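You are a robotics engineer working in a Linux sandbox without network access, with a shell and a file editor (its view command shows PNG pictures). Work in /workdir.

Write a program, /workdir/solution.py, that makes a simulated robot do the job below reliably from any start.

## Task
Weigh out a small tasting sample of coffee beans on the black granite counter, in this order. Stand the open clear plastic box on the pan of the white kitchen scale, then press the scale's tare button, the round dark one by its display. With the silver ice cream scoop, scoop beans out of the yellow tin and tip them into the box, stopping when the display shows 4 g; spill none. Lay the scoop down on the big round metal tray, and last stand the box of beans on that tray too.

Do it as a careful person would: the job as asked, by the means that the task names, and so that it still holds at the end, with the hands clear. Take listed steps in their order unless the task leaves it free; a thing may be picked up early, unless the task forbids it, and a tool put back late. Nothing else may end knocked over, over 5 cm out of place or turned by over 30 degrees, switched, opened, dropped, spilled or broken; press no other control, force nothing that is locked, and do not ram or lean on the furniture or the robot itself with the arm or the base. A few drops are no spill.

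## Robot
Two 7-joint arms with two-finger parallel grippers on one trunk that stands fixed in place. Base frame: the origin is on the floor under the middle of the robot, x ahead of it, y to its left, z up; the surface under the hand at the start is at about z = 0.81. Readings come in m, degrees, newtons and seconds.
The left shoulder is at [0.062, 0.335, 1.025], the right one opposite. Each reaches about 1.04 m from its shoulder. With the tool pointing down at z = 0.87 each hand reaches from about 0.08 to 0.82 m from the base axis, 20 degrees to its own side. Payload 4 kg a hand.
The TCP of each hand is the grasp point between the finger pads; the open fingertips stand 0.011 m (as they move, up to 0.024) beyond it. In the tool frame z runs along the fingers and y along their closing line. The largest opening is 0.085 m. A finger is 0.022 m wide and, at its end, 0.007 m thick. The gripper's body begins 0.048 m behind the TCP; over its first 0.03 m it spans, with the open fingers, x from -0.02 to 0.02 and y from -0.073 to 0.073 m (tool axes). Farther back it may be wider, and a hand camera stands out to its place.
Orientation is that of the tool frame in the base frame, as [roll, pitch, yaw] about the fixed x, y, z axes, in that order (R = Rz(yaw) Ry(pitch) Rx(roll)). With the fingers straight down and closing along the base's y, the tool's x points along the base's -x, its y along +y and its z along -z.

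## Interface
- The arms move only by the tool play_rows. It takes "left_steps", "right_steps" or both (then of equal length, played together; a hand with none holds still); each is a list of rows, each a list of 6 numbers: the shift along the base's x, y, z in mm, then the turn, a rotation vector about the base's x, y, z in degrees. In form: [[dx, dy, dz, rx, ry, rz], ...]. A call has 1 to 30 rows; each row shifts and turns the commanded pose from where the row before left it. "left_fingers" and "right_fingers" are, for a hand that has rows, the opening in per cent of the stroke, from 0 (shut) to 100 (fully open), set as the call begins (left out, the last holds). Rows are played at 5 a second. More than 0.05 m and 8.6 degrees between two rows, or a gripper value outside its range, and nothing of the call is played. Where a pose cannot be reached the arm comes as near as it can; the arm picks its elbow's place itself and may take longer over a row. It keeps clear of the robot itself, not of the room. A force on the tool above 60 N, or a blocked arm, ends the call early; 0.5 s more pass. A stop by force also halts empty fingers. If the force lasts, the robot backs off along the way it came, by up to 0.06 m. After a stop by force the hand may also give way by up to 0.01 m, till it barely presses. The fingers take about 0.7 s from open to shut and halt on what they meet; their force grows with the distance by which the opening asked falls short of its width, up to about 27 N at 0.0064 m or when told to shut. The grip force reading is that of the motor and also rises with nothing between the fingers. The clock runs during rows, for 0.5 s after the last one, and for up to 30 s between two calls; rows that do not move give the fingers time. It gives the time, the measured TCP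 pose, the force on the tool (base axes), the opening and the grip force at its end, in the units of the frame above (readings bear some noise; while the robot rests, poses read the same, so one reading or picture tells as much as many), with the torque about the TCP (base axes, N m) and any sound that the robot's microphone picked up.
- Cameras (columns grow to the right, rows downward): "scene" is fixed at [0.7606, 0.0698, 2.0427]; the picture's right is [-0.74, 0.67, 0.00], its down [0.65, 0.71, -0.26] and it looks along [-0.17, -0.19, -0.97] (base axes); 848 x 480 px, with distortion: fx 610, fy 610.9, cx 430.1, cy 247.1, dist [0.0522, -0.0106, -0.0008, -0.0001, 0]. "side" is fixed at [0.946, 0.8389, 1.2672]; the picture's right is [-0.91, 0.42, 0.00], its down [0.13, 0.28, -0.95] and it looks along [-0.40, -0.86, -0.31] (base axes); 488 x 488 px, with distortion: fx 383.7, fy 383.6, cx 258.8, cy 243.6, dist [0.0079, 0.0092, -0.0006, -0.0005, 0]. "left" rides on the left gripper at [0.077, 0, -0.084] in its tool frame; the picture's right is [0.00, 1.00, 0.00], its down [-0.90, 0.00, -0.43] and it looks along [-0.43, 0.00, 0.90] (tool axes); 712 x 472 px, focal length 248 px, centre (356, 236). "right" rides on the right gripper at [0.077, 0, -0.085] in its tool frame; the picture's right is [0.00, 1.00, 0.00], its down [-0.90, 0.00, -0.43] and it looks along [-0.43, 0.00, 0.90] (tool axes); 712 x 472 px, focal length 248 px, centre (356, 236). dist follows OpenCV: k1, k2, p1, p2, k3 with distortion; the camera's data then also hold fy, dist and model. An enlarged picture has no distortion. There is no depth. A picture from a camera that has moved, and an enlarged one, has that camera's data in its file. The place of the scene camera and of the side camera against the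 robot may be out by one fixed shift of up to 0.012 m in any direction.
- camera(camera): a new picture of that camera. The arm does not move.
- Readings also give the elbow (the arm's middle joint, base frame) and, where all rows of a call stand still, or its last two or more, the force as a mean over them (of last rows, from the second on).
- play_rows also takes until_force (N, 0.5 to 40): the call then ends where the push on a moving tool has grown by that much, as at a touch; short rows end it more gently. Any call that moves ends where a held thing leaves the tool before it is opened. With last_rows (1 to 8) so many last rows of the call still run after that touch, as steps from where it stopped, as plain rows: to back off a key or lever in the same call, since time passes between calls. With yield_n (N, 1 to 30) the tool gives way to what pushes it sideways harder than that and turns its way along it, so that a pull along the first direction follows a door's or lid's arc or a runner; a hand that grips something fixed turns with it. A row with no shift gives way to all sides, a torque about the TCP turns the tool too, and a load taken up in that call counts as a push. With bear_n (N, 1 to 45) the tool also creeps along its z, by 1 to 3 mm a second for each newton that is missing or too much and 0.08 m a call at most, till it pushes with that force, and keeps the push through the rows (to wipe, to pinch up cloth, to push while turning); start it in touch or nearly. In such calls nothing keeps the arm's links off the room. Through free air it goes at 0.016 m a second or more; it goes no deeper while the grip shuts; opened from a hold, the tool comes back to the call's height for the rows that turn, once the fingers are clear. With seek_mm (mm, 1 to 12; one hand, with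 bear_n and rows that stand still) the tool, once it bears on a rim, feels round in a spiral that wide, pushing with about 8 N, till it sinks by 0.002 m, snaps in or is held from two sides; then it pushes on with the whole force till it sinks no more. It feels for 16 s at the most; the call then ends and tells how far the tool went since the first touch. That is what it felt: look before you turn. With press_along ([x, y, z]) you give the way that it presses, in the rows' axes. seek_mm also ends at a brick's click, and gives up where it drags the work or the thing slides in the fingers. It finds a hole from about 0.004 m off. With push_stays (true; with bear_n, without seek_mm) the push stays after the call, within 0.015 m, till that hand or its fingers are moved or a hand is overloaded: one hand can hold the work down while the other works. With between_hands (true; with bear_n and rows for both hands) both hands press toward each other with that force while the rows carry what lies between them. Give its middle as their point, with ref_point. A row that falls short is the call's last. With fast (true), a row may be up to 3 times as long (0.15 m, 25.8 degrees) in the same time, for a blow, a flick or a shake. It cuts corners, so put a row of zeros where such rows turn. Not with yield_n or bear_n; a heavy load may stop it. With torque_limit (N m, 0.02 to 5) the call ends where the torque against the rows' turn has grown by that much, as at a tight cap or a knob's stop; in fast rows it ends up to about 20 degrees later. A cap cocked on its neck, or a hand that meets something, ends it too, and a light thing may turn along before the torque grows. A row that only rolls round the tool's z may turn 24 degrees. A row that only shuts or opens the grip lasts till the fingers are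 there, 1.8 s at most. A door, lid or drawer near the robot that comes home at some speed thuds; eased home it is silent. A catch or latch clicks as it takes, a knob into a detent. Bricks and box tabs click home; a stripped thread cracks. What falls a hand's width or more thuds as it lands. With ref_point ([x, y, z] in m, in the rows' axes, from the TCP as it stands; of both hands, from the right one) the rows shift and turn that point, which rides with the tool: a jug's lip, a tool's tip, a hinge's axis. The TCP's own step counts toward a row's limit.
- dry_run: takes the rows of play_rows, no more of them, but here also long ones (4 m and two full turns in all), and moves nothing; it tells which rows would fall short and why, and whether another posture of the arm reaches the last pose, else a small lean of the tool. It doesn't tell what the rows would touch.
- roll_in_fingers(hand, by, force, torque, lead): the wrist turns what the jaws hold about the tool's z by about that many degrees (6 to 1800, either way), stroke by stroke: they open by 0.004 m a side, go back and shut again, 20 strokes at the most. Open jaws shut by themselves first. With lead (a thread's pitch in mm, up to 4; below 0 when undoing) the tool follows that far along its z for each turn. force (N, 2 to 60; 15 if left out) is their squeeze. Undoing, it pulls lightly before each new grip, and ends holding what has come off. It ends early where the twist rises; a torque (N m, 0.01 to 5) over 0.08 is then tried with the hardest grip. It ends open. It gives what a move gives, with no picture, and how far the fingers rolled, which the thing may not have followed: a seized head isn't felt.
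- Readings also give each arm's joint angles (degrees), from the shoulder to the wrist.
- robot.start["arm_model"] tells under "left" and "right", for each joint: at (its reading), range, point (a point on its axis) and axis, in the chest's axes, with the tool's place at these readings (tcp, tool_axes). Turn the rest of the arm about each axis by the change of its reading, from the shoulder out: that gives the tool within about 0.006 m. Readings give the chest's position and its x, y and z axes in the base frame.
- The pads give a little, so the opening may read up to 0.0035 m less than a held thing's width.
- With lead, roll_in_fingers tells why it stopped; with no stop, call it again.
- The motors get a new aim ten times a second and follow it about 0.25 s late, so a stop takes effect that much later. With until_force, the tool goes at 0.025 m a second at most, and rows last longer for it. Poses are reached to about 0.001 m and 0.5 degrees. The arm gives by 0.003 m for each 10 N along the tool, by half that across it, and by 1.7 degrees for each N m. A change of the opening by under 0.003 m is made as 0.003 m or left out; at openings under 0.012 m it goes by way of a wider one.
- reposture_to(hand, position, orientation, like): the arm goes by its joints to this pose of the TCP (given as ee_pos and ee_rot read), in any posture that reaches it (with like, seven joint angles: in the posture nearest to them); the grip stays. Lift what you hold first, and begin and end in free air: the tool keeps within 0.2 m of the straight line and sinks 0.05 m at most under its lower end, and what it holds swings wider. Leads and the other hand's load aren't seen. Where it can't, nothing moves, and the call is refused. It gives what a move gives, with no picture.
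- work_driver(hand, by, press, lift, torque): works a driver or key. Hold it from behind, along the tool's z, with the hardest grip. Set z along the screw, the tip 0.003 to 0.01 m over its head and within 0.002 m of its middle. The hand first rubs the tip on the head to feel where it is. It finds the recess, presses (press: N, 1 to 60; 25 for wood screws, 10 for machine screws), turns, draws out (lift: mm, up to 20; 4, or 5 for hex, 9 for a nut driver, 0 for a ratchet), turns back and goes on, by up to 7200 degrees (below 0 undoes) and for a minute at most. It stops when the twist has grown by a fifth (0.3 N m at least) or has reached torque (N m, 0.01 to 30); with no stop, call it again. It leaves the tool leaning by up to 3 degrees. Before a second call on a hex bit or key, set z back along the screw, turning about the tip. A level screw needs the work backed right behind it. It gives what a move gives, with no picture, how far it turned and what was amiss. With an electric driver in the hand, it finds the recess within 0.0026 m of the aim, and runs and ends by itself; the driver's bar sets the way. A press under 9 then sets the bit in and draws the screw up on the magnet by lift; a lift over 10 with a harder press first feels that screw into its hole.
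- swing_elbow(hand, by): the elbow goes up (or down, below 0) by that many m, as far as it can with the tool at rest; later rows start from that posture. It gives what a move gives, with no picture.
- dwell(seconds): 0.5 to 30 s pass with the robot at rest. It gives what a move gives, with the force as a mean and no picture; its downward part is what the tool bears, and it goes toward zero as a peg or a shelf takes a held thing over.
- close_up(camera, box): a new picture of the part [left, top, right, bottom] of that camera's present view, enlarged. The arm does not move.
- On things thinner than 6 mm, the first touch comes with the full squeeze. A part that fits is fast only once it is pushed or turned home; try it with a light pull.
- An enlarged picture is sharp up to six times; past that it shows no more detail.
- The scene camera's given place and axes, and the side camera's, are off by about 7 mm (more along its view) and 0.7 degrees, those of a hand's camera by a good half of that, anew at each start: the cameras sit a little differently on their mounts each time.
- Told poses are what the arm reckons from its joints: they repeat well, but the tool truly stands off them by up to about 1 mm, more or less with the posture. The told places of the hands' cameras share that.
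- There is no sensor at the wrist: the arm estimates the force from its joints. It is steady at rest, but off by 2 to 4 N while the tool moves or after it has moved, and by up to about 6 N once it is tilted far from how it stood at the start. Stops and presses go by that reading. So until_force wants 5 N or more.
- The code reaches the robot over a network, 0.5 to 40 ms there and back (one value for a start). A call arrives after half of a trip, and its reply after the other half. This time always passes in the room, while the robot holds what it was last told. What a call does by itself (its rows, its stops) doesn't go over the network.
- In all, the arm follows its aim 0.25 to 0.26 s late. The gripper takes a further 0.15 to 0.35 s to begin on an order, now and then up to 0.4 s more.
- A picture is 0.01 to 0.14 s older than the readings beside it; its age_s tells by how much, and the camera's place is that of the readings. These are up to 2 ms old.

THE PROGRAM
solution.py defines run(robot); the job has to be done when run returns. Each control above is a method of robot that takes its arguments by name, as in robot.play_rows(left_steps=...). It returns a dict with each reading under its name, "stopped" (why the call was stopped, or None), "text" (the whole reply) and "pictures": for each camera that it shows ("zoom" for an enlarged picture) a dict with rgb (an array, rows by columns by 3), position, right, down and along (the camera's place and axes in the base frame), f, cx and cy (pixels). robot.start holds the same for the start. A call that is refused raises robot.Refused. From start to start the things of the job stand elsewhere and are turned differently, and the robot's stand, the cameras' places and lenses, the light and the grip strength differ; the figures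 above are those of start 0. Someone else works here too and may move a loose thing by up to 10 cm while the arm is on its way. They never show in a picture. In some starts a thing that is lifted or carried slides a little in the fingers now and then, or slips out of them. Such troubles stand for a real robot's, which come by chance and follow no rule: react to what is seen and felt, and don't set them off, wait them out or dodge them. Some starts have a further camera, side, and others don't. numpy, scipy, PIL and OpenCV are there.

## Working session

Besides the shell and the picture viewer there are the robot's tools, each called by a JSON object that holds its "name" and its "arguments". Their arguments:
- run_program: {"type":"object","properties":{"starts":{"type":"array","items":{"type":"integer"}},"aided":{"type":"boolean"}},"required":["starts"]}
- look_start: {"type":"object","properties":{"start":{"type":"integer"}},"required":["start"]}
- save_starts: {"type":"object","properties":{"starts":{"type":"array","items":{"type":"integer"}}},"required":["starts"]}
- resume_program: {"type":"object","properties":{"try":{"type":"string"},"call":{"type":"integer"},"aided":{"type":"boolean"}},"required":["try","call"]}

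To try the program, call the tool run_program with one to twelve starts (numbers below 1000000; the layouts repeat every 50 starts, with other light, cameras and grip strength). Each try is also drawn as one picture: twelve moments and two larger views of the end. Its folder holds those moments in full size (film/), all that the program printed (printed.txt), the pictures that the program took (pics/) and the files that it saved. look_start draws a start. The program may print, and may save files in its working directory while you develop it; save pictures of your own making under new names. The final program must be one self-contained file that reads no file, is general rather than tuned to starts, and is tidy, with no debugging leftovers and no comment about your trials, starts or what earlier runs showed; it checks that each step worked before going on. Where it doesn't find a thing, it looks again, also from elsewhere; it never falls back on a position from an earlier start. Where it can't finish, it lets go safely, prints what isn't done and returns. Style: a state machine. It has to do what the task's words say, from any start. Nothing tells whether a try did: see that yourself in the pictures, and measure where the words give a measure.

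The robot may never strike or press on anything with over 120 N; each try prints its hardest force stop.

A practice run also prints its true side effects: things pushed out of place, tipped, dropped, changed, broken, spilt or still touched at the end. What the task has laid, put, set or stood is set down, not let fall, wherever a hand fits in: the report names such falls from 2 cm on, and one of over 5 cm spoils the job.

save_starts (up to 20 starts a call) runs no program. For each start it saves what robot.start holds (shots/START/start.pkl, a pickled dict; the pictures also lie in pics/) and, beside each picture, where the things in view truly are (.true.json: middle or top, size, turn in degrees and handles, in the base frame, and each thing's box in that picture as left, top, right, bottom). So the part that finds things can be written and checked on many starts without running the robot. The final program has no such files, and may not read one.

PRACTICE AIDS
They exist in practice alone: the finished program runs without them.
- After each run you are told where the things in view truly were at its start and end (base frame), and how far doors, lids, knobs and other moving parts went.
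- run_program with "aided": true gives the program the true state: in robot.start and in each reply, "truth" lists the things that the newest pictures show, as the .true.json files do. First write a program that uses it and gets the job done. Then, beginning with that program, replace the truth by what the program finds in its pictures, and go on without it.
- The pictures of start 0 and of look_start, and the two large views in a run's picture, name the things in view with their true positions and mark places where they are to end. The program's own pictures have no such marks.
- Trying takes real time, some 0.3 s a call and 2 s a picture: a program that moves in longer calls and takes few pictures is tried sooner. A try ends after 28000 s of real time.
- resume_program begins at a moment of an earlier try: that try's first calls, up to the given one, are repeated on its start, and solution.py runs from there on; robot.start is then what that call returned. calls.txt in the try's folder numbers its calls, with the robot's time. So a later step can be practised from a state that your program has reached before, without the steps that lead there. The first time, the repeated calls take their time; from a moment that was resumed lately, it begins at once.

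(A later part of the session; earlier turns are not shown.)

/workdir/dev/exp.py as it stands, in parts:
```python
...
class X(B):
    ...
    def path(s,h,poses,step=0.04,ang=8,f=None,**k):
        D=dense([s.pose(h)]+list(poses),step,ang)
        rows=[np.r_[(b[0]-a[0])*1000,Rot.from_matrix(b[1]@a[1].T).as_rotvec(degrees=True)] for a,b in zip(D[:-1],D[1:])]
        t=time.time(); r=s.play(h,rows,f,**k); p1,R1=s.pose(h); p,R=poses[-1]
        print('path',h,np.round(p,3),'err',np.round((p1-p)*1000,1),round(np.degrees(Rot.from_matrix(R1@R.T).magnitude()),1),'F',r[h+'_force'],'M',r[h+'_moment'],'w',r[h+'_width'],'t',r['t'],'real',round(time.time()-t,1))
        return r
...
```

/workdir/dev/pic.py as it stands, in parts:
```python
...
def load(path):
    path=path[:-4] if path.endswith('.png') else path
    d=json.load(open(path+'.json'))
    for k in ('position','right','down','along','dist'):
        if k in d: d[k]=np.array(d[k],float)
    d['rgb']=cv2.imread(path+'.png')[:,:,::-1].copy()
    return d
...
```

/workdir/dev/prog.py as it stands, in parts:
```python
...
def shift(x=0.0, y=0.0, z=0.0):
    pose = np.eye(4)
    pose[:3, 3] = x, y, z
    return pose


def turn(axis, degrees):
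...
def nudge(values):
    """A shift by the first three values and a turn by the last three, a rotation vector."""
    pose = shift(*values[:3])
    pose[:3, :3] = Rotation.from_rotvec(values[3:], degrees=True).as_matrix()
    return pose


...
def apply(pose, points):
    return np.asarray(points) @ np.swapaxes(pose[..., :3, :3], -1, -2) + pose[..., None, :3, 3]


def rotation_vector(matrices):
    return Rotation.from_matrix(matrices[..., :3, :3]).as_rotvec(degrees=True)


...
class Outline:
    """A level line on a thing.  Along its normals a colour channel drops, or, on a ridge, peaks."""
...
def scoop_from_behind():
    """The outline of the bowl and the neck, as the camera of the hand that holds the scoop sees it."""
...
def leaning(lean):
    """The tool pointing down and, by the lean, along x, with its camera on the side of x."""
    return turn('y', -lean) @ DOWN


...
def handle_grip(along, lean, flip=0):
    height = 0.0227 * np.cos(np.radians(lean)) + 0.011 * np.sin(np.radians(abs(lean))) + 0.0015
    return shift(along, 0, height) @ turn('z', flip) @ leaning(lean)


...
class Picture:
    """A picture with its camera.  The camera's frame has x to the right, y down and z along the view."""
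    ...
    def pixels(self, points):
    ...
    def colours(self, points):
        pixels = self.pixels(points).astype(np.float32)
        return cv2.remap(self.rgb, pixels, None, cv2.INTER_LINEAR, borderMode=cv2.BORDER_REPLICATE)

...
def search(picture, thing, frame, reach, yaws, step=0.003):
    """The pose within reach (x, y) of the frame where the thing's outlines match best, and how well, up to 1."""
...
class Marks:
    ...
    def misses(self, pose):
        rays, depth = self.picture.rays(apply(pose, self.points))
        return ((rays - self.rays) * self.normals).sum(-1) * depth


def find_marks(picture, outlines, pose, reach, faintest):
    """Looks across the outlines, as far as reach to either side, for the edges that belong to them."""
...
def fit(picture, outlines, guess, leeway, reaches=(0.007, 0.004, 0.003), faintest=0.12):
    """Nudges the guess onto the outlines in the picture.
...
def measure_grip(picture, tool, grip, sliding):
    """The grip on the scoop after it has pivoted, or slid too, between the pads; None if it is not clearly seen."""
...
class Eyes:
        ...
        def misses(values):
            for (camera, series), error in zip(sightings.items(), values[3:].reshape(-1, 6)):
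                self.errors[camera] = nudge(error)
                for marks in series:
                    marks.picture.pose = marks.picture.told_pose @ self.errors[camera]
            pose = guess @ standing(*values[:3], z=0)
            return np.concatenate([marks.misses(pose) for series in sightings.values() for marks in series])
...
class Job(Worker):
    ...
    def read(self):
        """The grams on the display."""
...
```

```bash
cd /workdir; cat > dev/t_grip.py <<'EOF'
import sys,re,glob,pickle
sys.path.insert(0,'/workdir/dev')
from prog import *
from pic import load
np.set_printoptions(suppress=True,precision=1,linewidth=170)
def nums(s): return np.array([float(x) for x in re.findall(r'-?\d+\.?\d*',s)])
def mounts(run):
    E={}
    for l in open(run+'/printed.txt'):
        m=re.search(r'mount (\w+) \d+ (.*)',l)
        if m: v=nums(m.group(2)); E[m.group(1)]=nudge(np.r_[v[:3]/1000,v[3:]])
    return E
def cases(run,n,ids,hand='left'):
    st=pickle.load(open(f'/workdir/shots/{n}/start.pkl','rb'))
    T=shift(*st[hand+'_ee_pos']); T[:3,:3]=Rotation.from_euler('xyz',st[hand+'_ee_rot'],degrees=True).as_matrix()
    mount=inv(T)@Picture(st['pictures'][hand]).pose; E=mounts(run)
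    L=[l for l in open(run+'/printed.txt') if 'grip lean' in l]
    for i,l in zip(ids,L):
        v=nums(l.split('lean')[1]); p=Picture(load(f'{run}/pics/{i:03d}_zoom'),True,E[hand]); tool=p.told_pose@inv(mount)
        g=shift(*v[1:4]/1000)@leaning(v[0])
        truth=(tool@inv(g)@shift(z=0.013))[:3,3]-v[4:7]/1000
        yield i,p,tool,truth
if __name__=='__main__':
    import os
    print([f[:3] for f in sorted(os.listdir('/workdir/runs/014_start8/pics')) if 'zoom.png' in f and 0])
    for run,n in (('/workdir/runs/014_start12',12),('/workdir/runs/014_start8',8)):
        import json
        ids=[]
        for f in sorted(glob.glob(run+'/pics/*_zoom.json')):
            d=json.load(open(f))
            if 640<d['f']<700 and abs(d['cy']-501)<60: ids.append(int(os.path.basename(f)[:3]))
        print(ids)
        g0=handle_grip(-0.055,60)
        for i,p,tool,truth in cases(run,n,ids):
            print(i,'truth centre in nominal scoop frame',1000*(apply(g0@inv(tool),[truth])[0]-[0,0,0.013]))
EOF
python dev/t_grip.py
```

```text
[]
[72, 82, 147, 150, 191]
72 truth centre in nominal scoop frame [ 1.3 -0.4  0.5]
82 truth centre in nominal scoop frame [ 0.9 -0.1 -0.2]
147 truth centre in nominal scoop frame [0.9 0.6 0.4]
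150 truth centre in nominal scoop frame [1.  1.  0.2]
191 truth centre in nominal scoop frame [ 0.7  0.1 -2.9]
[77, 90, 94, 154, 158, 161, 213]
77 truth centre in nominal scoop frame [1.  0.1 0.8]
90 truth centre in nominal scoop frame [ 1.4 -0.   2.5]
94 truth centre in nominal scoop frame [ 0.8  0.3 -0.1]
154 truth centre in nominal scoop frame [ 1.3 -0.1  1.1]
158 truth centre in nominal scoop frame [1.9 0.  1.7]
161 truth centre in nominal scoop frame [ 0.5 -0.5 -0.5]
213 truth centre in nominal scoop frame [ 1.3 -0.7  0.8]
```

```bash
cd /workdir; python - <<'EOF'
import glob,json,os
for run in ('runs/014_start12','runs/014_start8'):
    print([(int(os.path.basename(f)[:3]),int(json.load(open(f))['f'])) for f in sorted(glob.glob(run+'/pics/*_zoom.json')) if json.load(open(f))['f']<720])
EOF
cat > dev/t_grip2.py <<'EOF'
from t_grip import *
C=list(cases('/workdir/runs/014_start12',12,[72,82,86,89,143,147,150,191]))+list(cases('/workdir/runs/014_start8',8,[77,86,90,94,154,158,161,213]))
g0=handle_grip(-0.055,60)
ims=[]
for i,p,tool,truth in C:
    d=apply(g0@inv(tool),[truth])[0]-[0,0,0.013]
    print(i,1000*d)
    pose=tool@inv(g0)@shift(0.001,0,0)
    o=scoop_from_behind(); px=p.pixels(apply(pose,o.points)); im=np.uint8(p.rgb[...,::-1]).copy()
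    c=p.pixels(apply(pose,[[0.062,0,0.015]]))[0].astype(int); im=im[c[1]-110:c[1]+110,c[0]-110:c[0]+110]; im=cv2.resize(im,None,fx=2,fy=2,interpolation=cv2.INTER_CUBIC)
    for u in (px-c+110+0.5)*2-0.5: cv2.circle(im,tuple(np.round(u).astype(int)),1,(0,255,0),-1)
    cv2.putText(im,str(i),(5,20),0,0.7,(0,255,255),2); ims.append(im)
cv2.imwrite('/tmp/a.png',np.vstack([np.hstack(ims[k:k+4]) for k in range(0,16,4)]))
EOF
cd dev; python t_grip2.py
```

```text
[(42, 571), (51, 583), (72, 693), (77, 542), (82, 666), (86, 706), (89, 706), (94, 542), (96, 542), (98, 542), (101, 542), (103, 542), (105, 542), (107, 542), (109, 542), (111, 542), (113, 542), (116, 542), (118, 542), (120, 542), (122, 542), (124, 542), (126, 540), (129, 542), (131, 542), (133, 542), (137, 542), (139, 542), (143, 706), (147, 697), (150, 693), (155, 542), (157, 542), (159, 542), (161, 542), (163, 542), (165, 542), (168, 542), (170, 542), (172, 542), (174, 542), (176, 542), (178, 542), (180, 542), (183, 542), (186, 542), (191, 697), (192, 542)]
[(45, 574), (54, 583), (77, 697), (82, 542), (86, 710), (90, 673), (94, 673), (99, 542), (101, 540), (103, 542), (105, 542), (107, 542), (109, 542), (112, 542), (114, 542), (116, 542), (118, 542), (120, 540), (122, 542), (124, 542), (127, 542), (129, 540), (131, 542), (133, 542), (135, 540), (138, 542), (140, 542), (142, 542), (144, 542), (148, 540), (150, 540), (154, 669), (158, 673), (161, 673), (166, 540), (168, 542), (170, 540), (172, 542), (175, 542), (177, 540), (179, 542), (181, 542), (183, 540), (185, 542), (187, 542), (189, 542), (192, 542), (194, 542), (196, 542), (198, 542), (200, 542), (202, 540), (204, 542), (208, 542), (213, 673), (214, 542)]
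72 [ 1.3 -0.4  0.5]
82 [ 0.9 -0.1 -0.2]
86 [ 1.1 -0.1  0.6]
89 [0.9 0.  0.1]
143 [ 0.7  0.1 -2.8]
147 [ 0.7 -0.1 -2.2]
150 [ 1.2 -0.1 -6.3]
191 [ 1.8  0.1 -7. ]
77 [1.  0.1 0.8]
86 [ 1.3 -0.   1. ]
90 [1.1 0.3 0.9]
94 [ 1.3 -0.1  1.1]
154 [1.7 0.1 0.5]
158 [ 0.9 -0.4  0.5]
161 [ 1.3 -0.7  0.8]
213 [ 1.7 -0.5  0.2]
```

View /tmp/a.png

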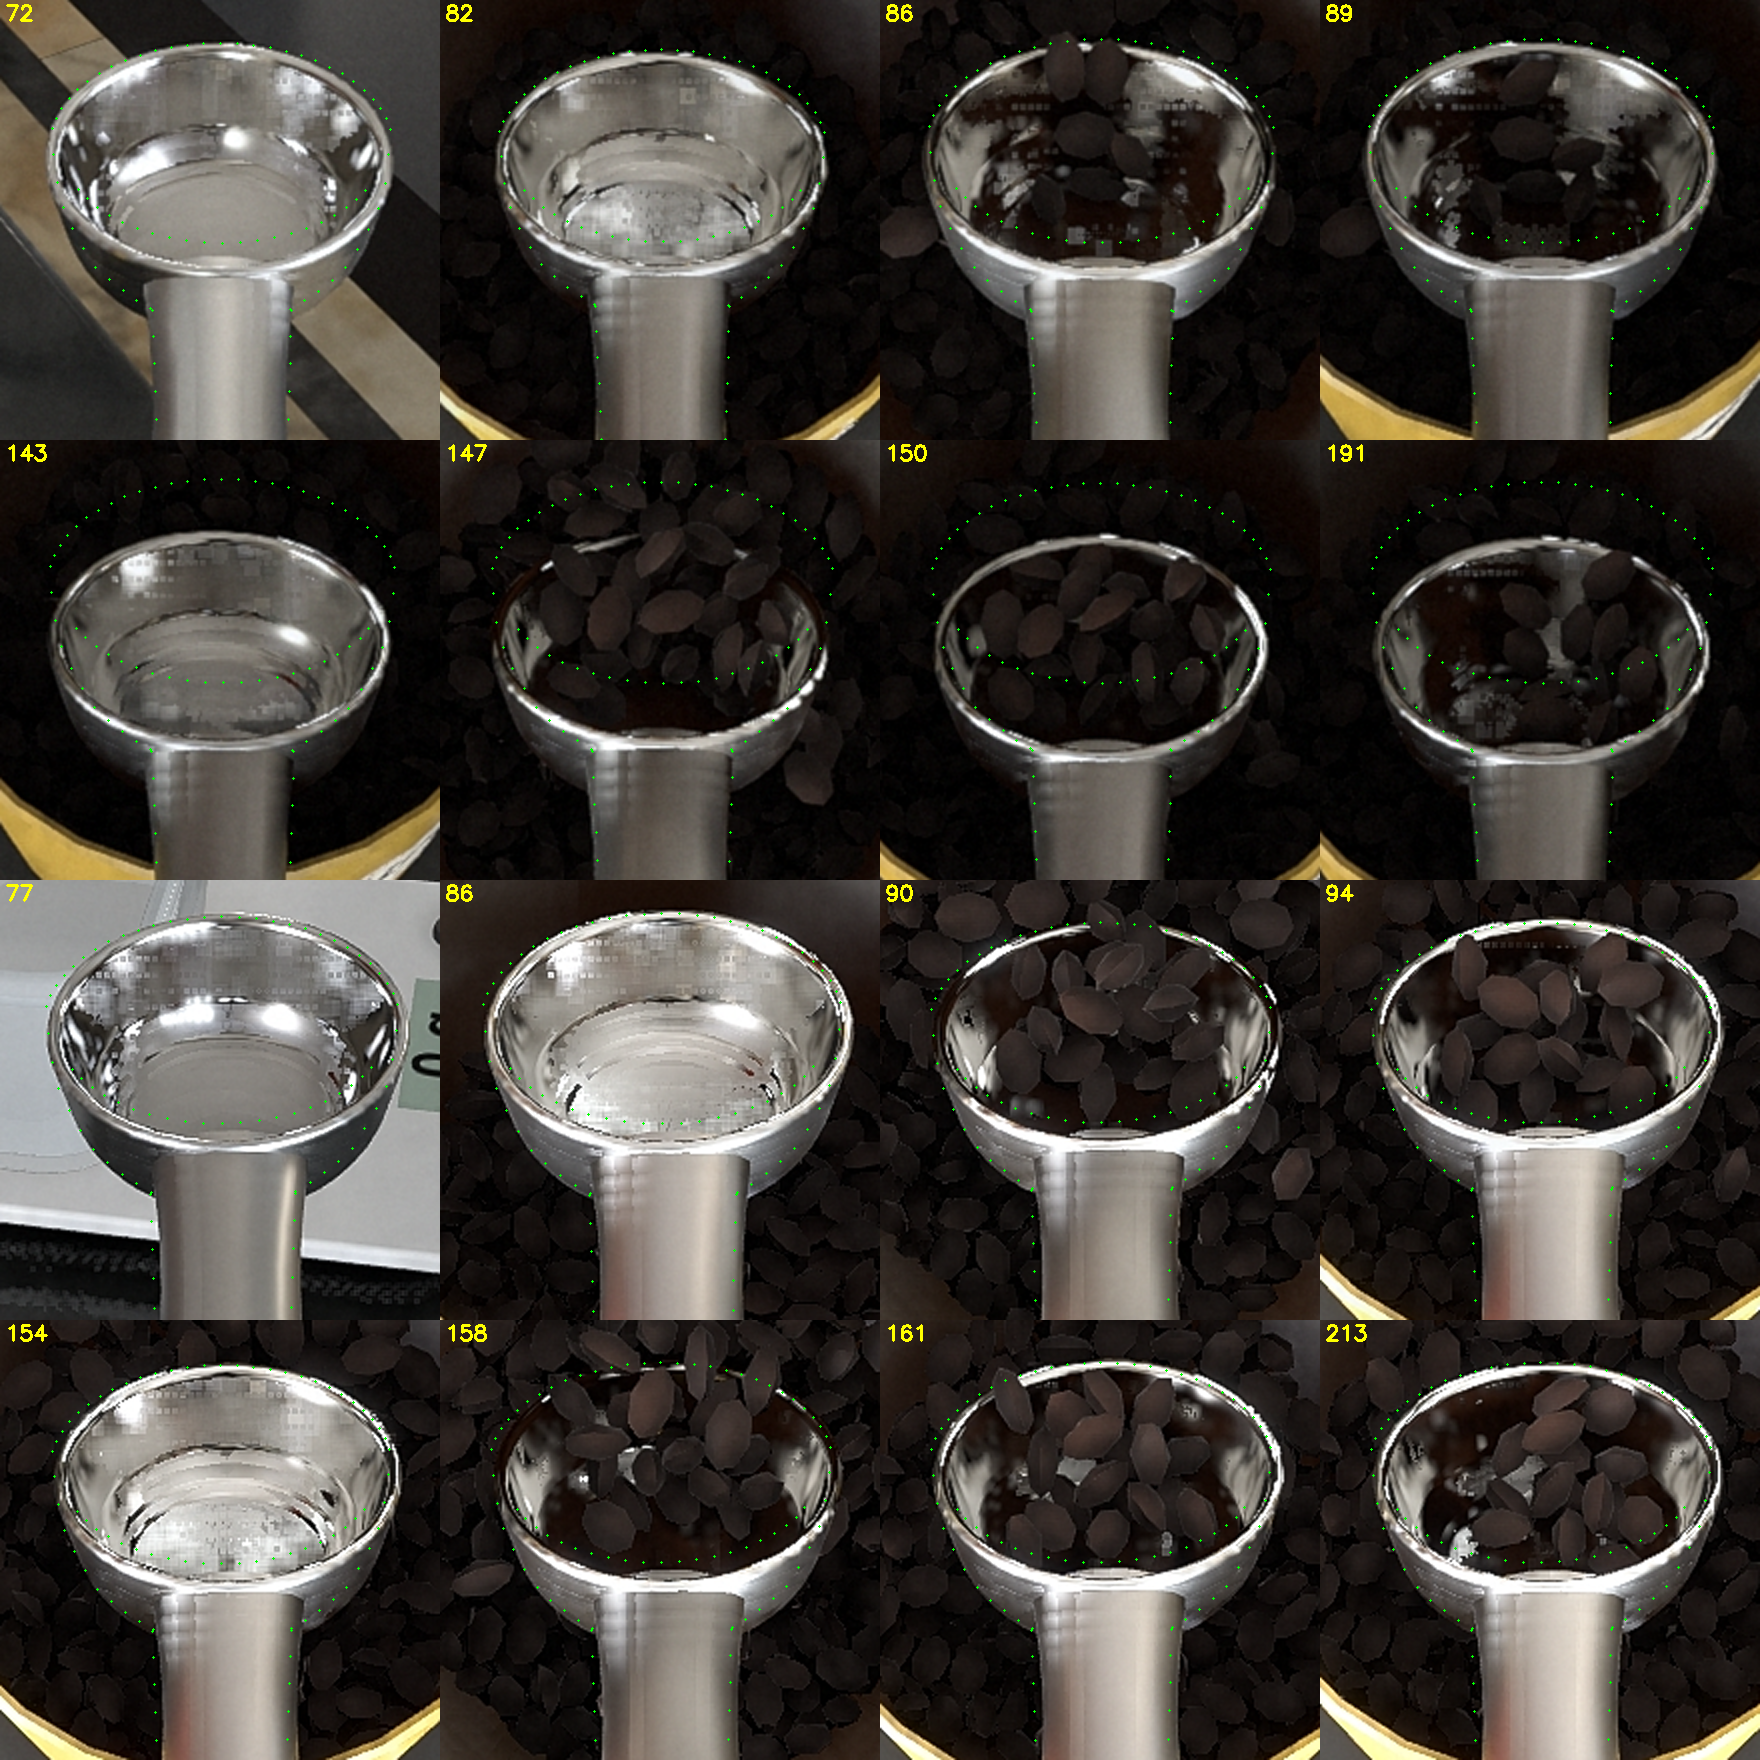

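```bash
cd /workdir/dev; cat > t_grip3.py <<'EOF'
from t_grip import *
C=list(cases('/workdir/runs/014_start12',12,[72,82,86,89,143,147,150,191]))+list(cases('/workdir/runs/014_start8',8,[77,86,90,94,154,158,161,213]))
g0=handle_grip(-0.055,60)
def model(v):
    cx,z0,slope,R,Rn,r1,r2,r3,n0,n1,n2=v
    def ring(around,radius,height):
        n=np.c_[np.cos(np.radians(around)),np.sin(np.radians(around)),0*around]
        p=np.asarray(radius)[...,None]*n+np.c_[0*around+cx,0*around,height+0*around]; p[:,2]+=slope*(p[:,0]-cx)
        return p,n
    a=np.arange(-144,145,6.)
    p,n=ring(a,np.interp(abs(a),[85,100,120,144],[R,r1,r2,r3]),z0-np.interp(abs(a),[85,100,120,144],[0,0.007,0.0135,0.018]))
    al=np.tile(np.arange(0.005,0.041,0.005),2); s=np.repeat([1,-1],len(al)//2)
    neck=np.c_[al,s*np.interp(al,[0,0.02,0.05],[n0,n1,n2]),0*al+0.014]
    p2,n2_=ring(np.arange(110,251,7.),Rn,z0)
    return [Outline(np.r_[p,neck],np.r_[n,np.outer(s,[0,1,0])],'bright'),Outline(p2,n2_,'bright',True)]
v=np.array([0.0705,0.021,0.05,0.0238,0.0232,0.0235,0.022,0.019,0.0095,0.008,0.0095])
good=[1,2,3,9,10,11,12,13,14,15]
for it,reach in enumerate((0.003,0.002,0.0012,0.0012)):
    data=[]
    for k in good:
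        i,p,tool,truth=C[k]; d=apply(g0@inv(tool),[truth])[0]-[0,0,0.013]
        pose=tool@inv(g0)@shift(0.0011,0,0)
        if it: pose=pose@nudge(np.r_[0,off[len(data)][0],0,0,0,0])@shift(-0.055)@turn('y',off[len(data)][1]*1000)@shift(0.055)
        M=model(v); P=np.concatenate([o.points for o in M]); m=find_marks(p,M,pose,reach,0.12)
        idx=[np.abs(P-q).sum(1).argmin() for q in m.points]; data.append((m,idx,tool@inv(g0)@shift(0.0011,0,0),d))
    def res(x):
        P=np.concatenate([o.points for o in model(x[:11])]); out=[]
        for (m,idx,pose,d),o in zip(data,x[11:].reshape(-1,2)):
            m.points=P[idx]; out.append(m.misses(pose@shift(0,o[0],0)@shift(-0.055)@turn('y',o[1]*1000)@shift(0.055))/0.0003)
            out.append([(o[1]*1000*-0.96-d[2]*1000)/0.4])
        out.append([(x[3]-0.0239)/0.00003,(x[4]-0.0232)/0.0003])
        return np.concatenate(out)
    x=least_squares(res,np.r_[v,np.zeros(2*len(good))],loss='cauchy',x_scale=0.001).x; v=x[:11]; off=x[11:].reshape(-1,2)
    print(np.round(v*1000,2).tolist(),np.median(np.abs(res(x)))*0.3)
print(off*1000)
ims=[]
for i,p,tool,truth in C:
    M=model(v); d=apply(g0@inv(tool),[truth])[0]-[0,0,0.013]
    g=measure_grip(p,tool,g0,False); guess=tool@inv(g)
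    pose,share,m=fit(p,M,guess,[0.003,0.001,0.003,1,2,1],(0.003,0.002,0.0012))
    e=apply(g0@inv(tool),[(pose@shift(z=0.013))[:3,3]-0])[0]-[0,0,0.013]
    print(i,'truth',1000*d,'est',1000*e,'err',1000*(e-d),'rot',rotation_vector(g0@inv(tool)@pose),'%.2f'%share,'%.2f'%((np.abs(m.misses(pose))<0.0005).sum()/m.sought))
    px=p.pixels(apply(pose,np.concatenate([o.points for o in M]))); im=np.uint8(p.rgb[...,::-1]).copy()
    c=p.pixels(apply(pose,[[0.062,0,0.015]]))[0].astype(int); im=im[c[1]-110:c[1]+110,c[0]-110:c[0]+110]; im=cv2.resize(im,None,fx=2,fy=2,interpolation=cv2.INTER_CUBIC)
    for u in (px-c+110+0.5)*2-0.5: cv2.circle(im,tuple(np.round(u).astype(int)),1,(0,255,0),-1)
    cv2.putText(im,str(i),(5,20),0,0.7,(0,255,255),2); ims.append(im)
cv2.imwrite('/tmp/a.png',np.vstack([np.hstack(ims[k:k+4]) for k in (0,4)]))
EOF
python t_grip3.py
```

```text
[-12.33, 77.33, 36.55, 11.75, 11.53, 11.65, 6.86, 0.72, 9.96, 8.13, 9.21] 0.13933434779944934
[-11.78, 76.85, 41.54, 11.86, 11.55, 10.61, 5.88, 5.12, 9.97, 8.18, 9.36] 0.10559870667002207
[-11.53, 76.69, 43.24, 11.83, 11.6, 10.7, 5.8, 6.45, 10.02, 8.2, 9.32] 0.10408784009803954
[-11.61, 76.76, 43.14, 11.81, 11.6, 10.69, 5.65, 7.05, 10.04, 8.2, 9.32] 0.10726700788066268
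[[ 1.1 -2. ]
 [ 1.1 -2. ]
 [ 1.1 -2.1]
 [-1.  -0.9]
 [-1.1 -0.7]
 [-1.1 -0.6]
 [-1.  -0.7]
 [-1.  -0.8]
 [-1.1 -0.6]
 [-1.1 -0.6]]Traceback (most recent call last):
    m, n = a.shape[-2:]
    ^^^^
ValueError: not enough values to unpack (expected 2, got 0)

During handling of the above exception, another exception occurred:

Traceback (most recent call last):
  File "/workdir/dev/t_grip3.py", line 39, in <module>
    g=measure_grip(p,tool,g0,False); guess=tool@inv(g)
                                                ~~~^^^
numpy.linalg.LinAlgError: 0-dimensional array given. Array must be at least two-dimensional
```

View /tmp/a.png

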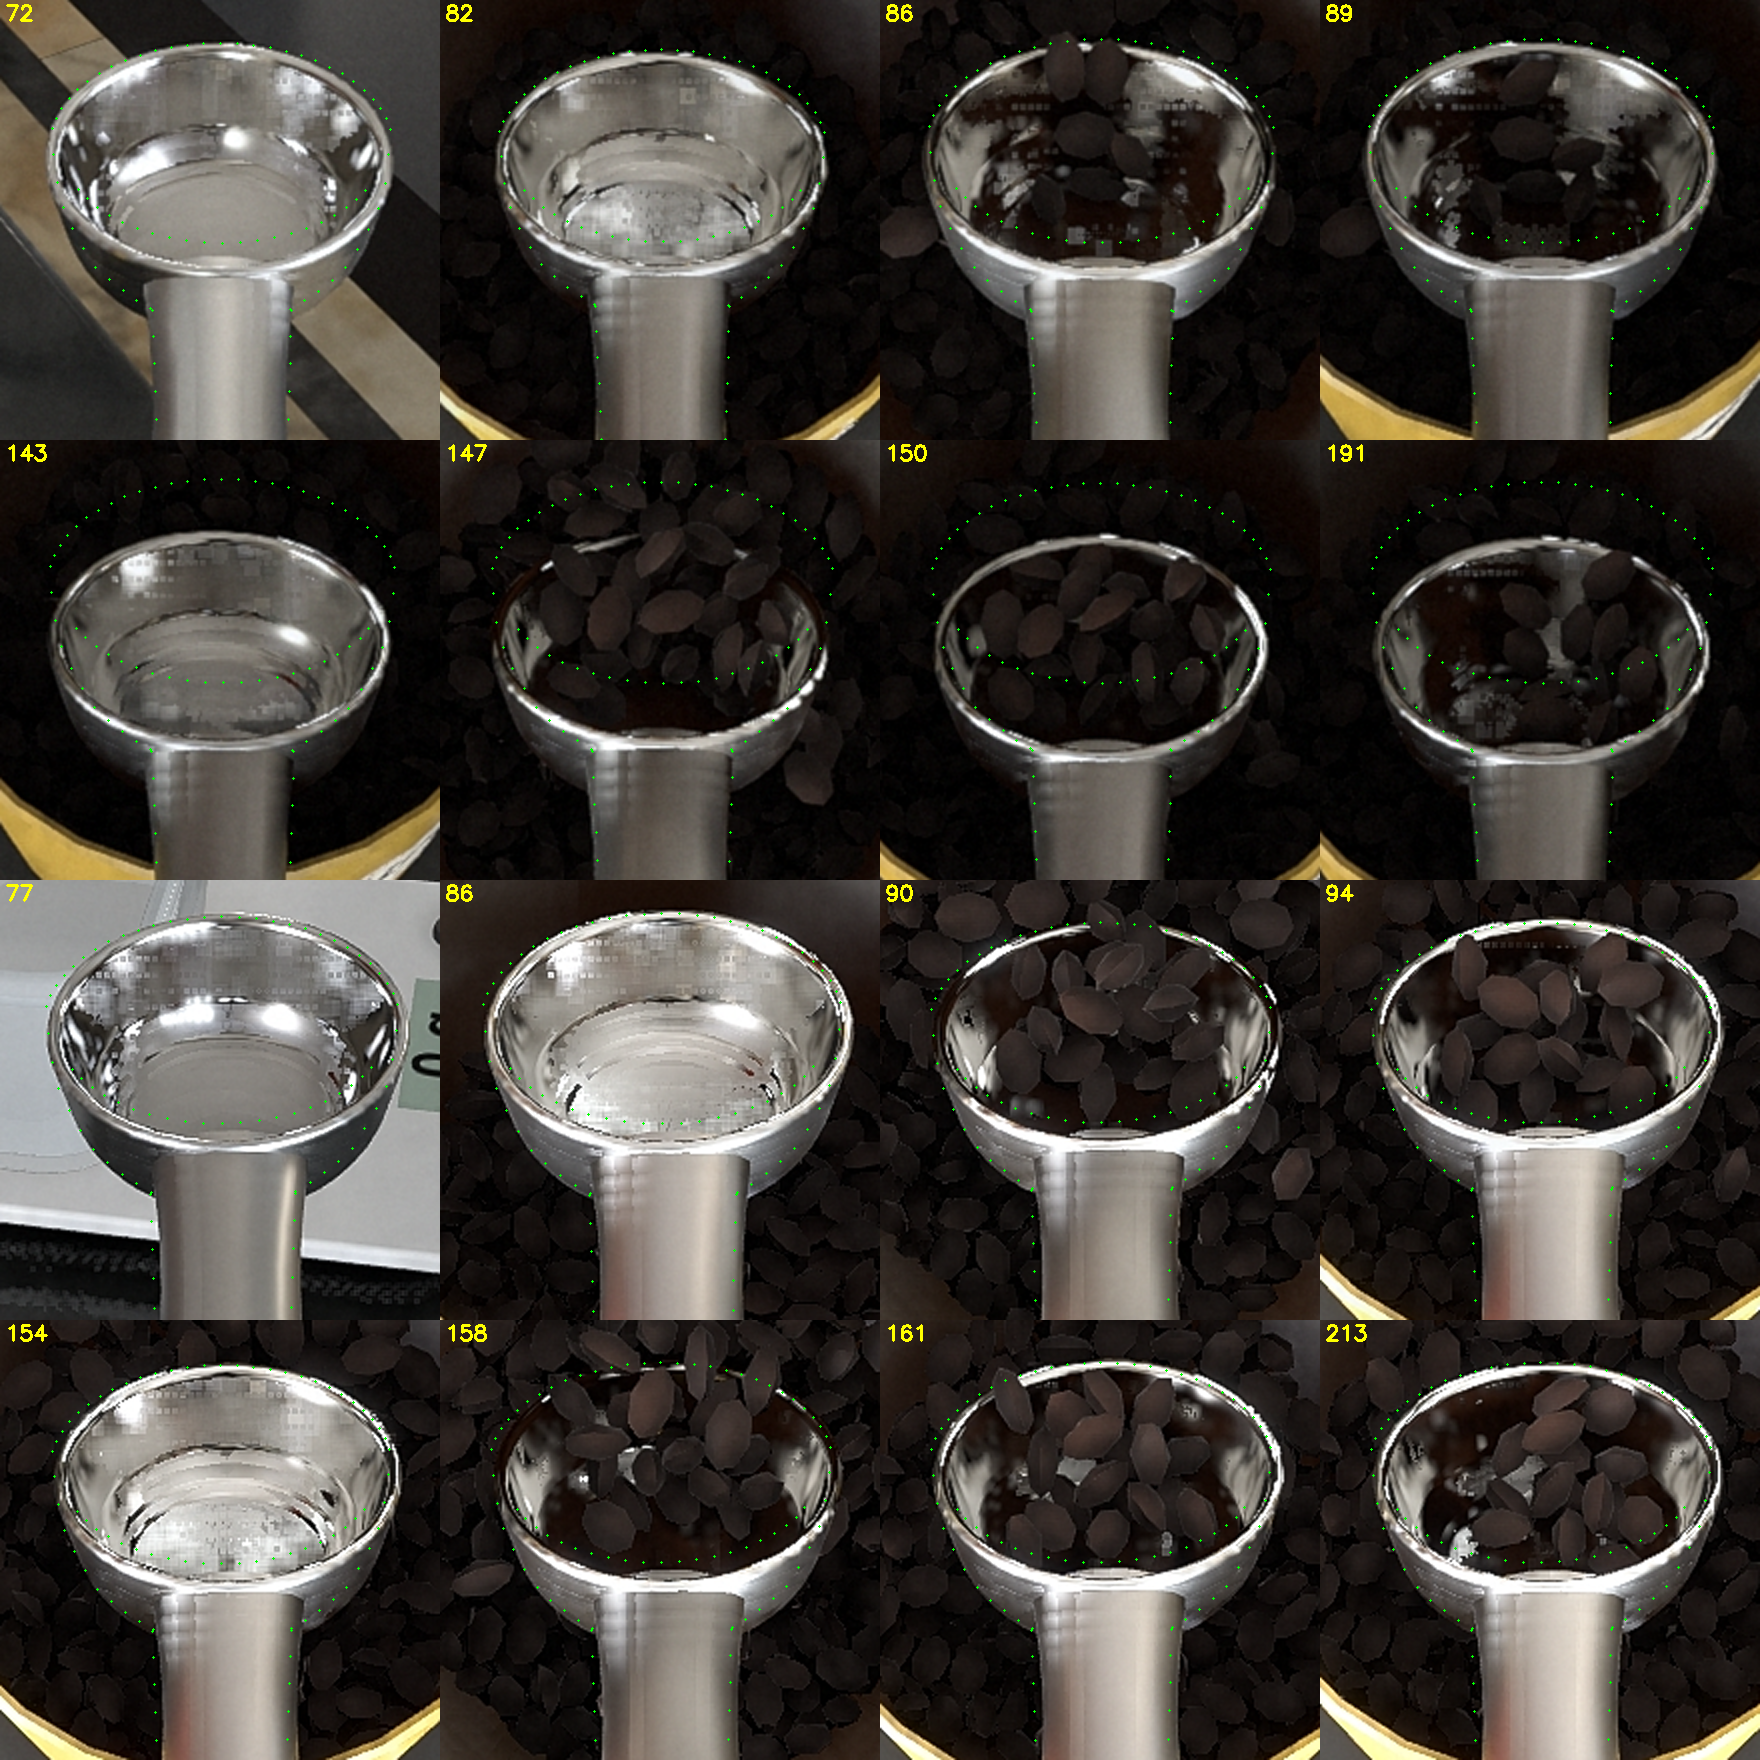

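```bash
cd /workdir/dev; python - <<'EOF'
s=open('t_grip3.py').read()
s=s.replace("cx,z0,slope,R,Rn,r1,r2,r3,n0,n1,n2=v","cx,z0,slope,R,Rn,r1,r2,r3,n0,n1,n2=v; R=0.0239; Rn=0.0232")
s=s.replace("g=measure_grip(p,tool,g0,False); guess=tool@inv(g)","""o=M[0]; sc=np.array([turn('y',a)@inv(g0)@shift(0,y) for a in np.arange(-24,12,0.5) for y in (-0.0015,0,0.0015)])
    inner,outer=(p.colours(apply(tool@sc,o.points+off*o.normals)).mean(-1) for off in (-0.001,0.0015))
    con=np.tanh(2*(inner-outer)/(inner+outer+40)).mean(1); guess=tool@sc[con.argmax()]; print('%.2f'%con.max(),end=' ')""")
open('t_grip3.py','w').write(s)
EOF
python t_grip3.py
```

```text
[69.99, 19.47, 45.08, 23.9, 23.2, 23.19, 20.24, 16.46, 9.77, 8.1, 9.22] 0.19419592617236928
[70.18, 19.14, 52.88, 23.9, 23.2, 23.12, 20.17, 16.1, 9.92, 8.14, 9.42] 0.16751474045744252
[70.09, 19.15, 54.35, 23.9, 23.2, 23.11, 20.08, 16.12, 9.93, 8.14, 9.43] 0.15990589657650117
[70.05, 19.13, 55.79, 23.9, 23.2, 23.1, 20.03, 16.1, 9.96, 8.14, 9.43] 0.15920135723153084
[[ 0.4 -0.3]
 [ 0.4 -0.3]
 [ 0.3 -0.4]
 [-0.9 -0.8]
 [-1.  -0.7]
 [-1.1 -0.9]
 [-1.  -0.7]
 [-1.  -0.5]
 [-1.1 -0.8]
 [-1.  -0.6]]
0.29 72 truth [ 1.3 -0.4  0.5] est [ 1.6  0.5 -0.5] err [ 0.3  0.9 -1.1] rot [ 1.6 -1.1 -0.2] 0.81 0.69
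0.65 82 truth [ 0.9 -0.1 -0.2] est [ 1.3  0.6 -1. ] err [ 0.4  0.7 -0.8] rot [ 0.2 -1.2 -0.2] 0.98 0.93
0.71 86 truth [ 1.1 -0.1  0.6] est [ 0.7  0.4 -0.3] err [-0.3  0.5 -0.9] rot [ 0.1 -0.9 -0.1] 0.99 0.98
0.68 89 truth [0.9 0.  0.1] est [ 0.9  0.6 -0.7] err [ 0.   0.6 -0.8] rot [ 0.2 -1.2 -0.3] 0.98 0.95
0.59 143 truth [ 0.7  0.1 -2.8] est [ 1.9  0.5 -4.4] err [ 1.2  0.5 -1.6] rot [ 0.   1.7 -0.1] 0.95 0.91
0.49 147 truth [ 0.7 -0.1 -2.2] est [ 0.8  0.5 -2. ] err [0.  0.6 0.2] rot [-1.   2.8 -0.2] 0.92 0.88
0.65 150 truth [ 1.2 -0.1 -6.3] est [ 1.5  0.3 -7. ] err [ 0.3  0.4 -0.7] rot [-0.4  0.1 -0.1] 0.95 0.94
0.64 191 truth [ 1.8  0.1 -7. ] est [ 1.2  0.4 -6.9] err [-0.6  0.3  0.1] rot [-0.6  0.3 -0.3] 0.95 0.90
0.24 77 truth [1.  0.1 0.8] est [ 3.5  0.2 -5.5] err [ 2.5  0.1 -6.3] rot [-0.1  5.2 -1.4] 0.64 0.52
0.70 86 truth [ 1.3 -0.   1. ] est [ 0.6 -1.1  1.1] err [-0.7 -1.   0.1] rot [-0.6 -0.7  0.1] 0.98 0.97
0.58 90 truth [1.1 0.3 0.9] est [ 0.5 -1.1  3. ] err [-0.7 -1.4  2.1] rot [-1.   0.8  0.1] 0.95 0.91
0.63 94 truth [ 1.3 -0.1  1.1] est [ 0.9 -1.1  2.6] err [-0.4 -0.9  1.5] rot [-1.   0.3  0. ] 0.97 0.94
0.68 154 truth [1.7 0.1 0.5] est [ 1.2 -1.   0.8] err [-0.5 -1.   0.3] rot [-0.8 -0.4 -0. ] 0.97 0.97
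0.38 158 truth [ 0.9 -0.4  0.5] est [ 1.2 -1.   2. ] err [ 0.2 -0.5  1.6] rot [-1.   0.7  0. ] 0.90 0.85
0.64 161 truth [ 1.3 -0.7  0.8] est [ 0.7 -1.1  2.8] err [-0.5 -0.4  2. ] rot [-0.8  0.6  0. ] 0.98 0.94
0.68 213 truth [ 1.7 -0.5  0.2] est [ 0.7 -1.1  2.6] err [-1.  -0.5  2.4] rot [-0.3  0.8  0.1] 0.98 0.93
```

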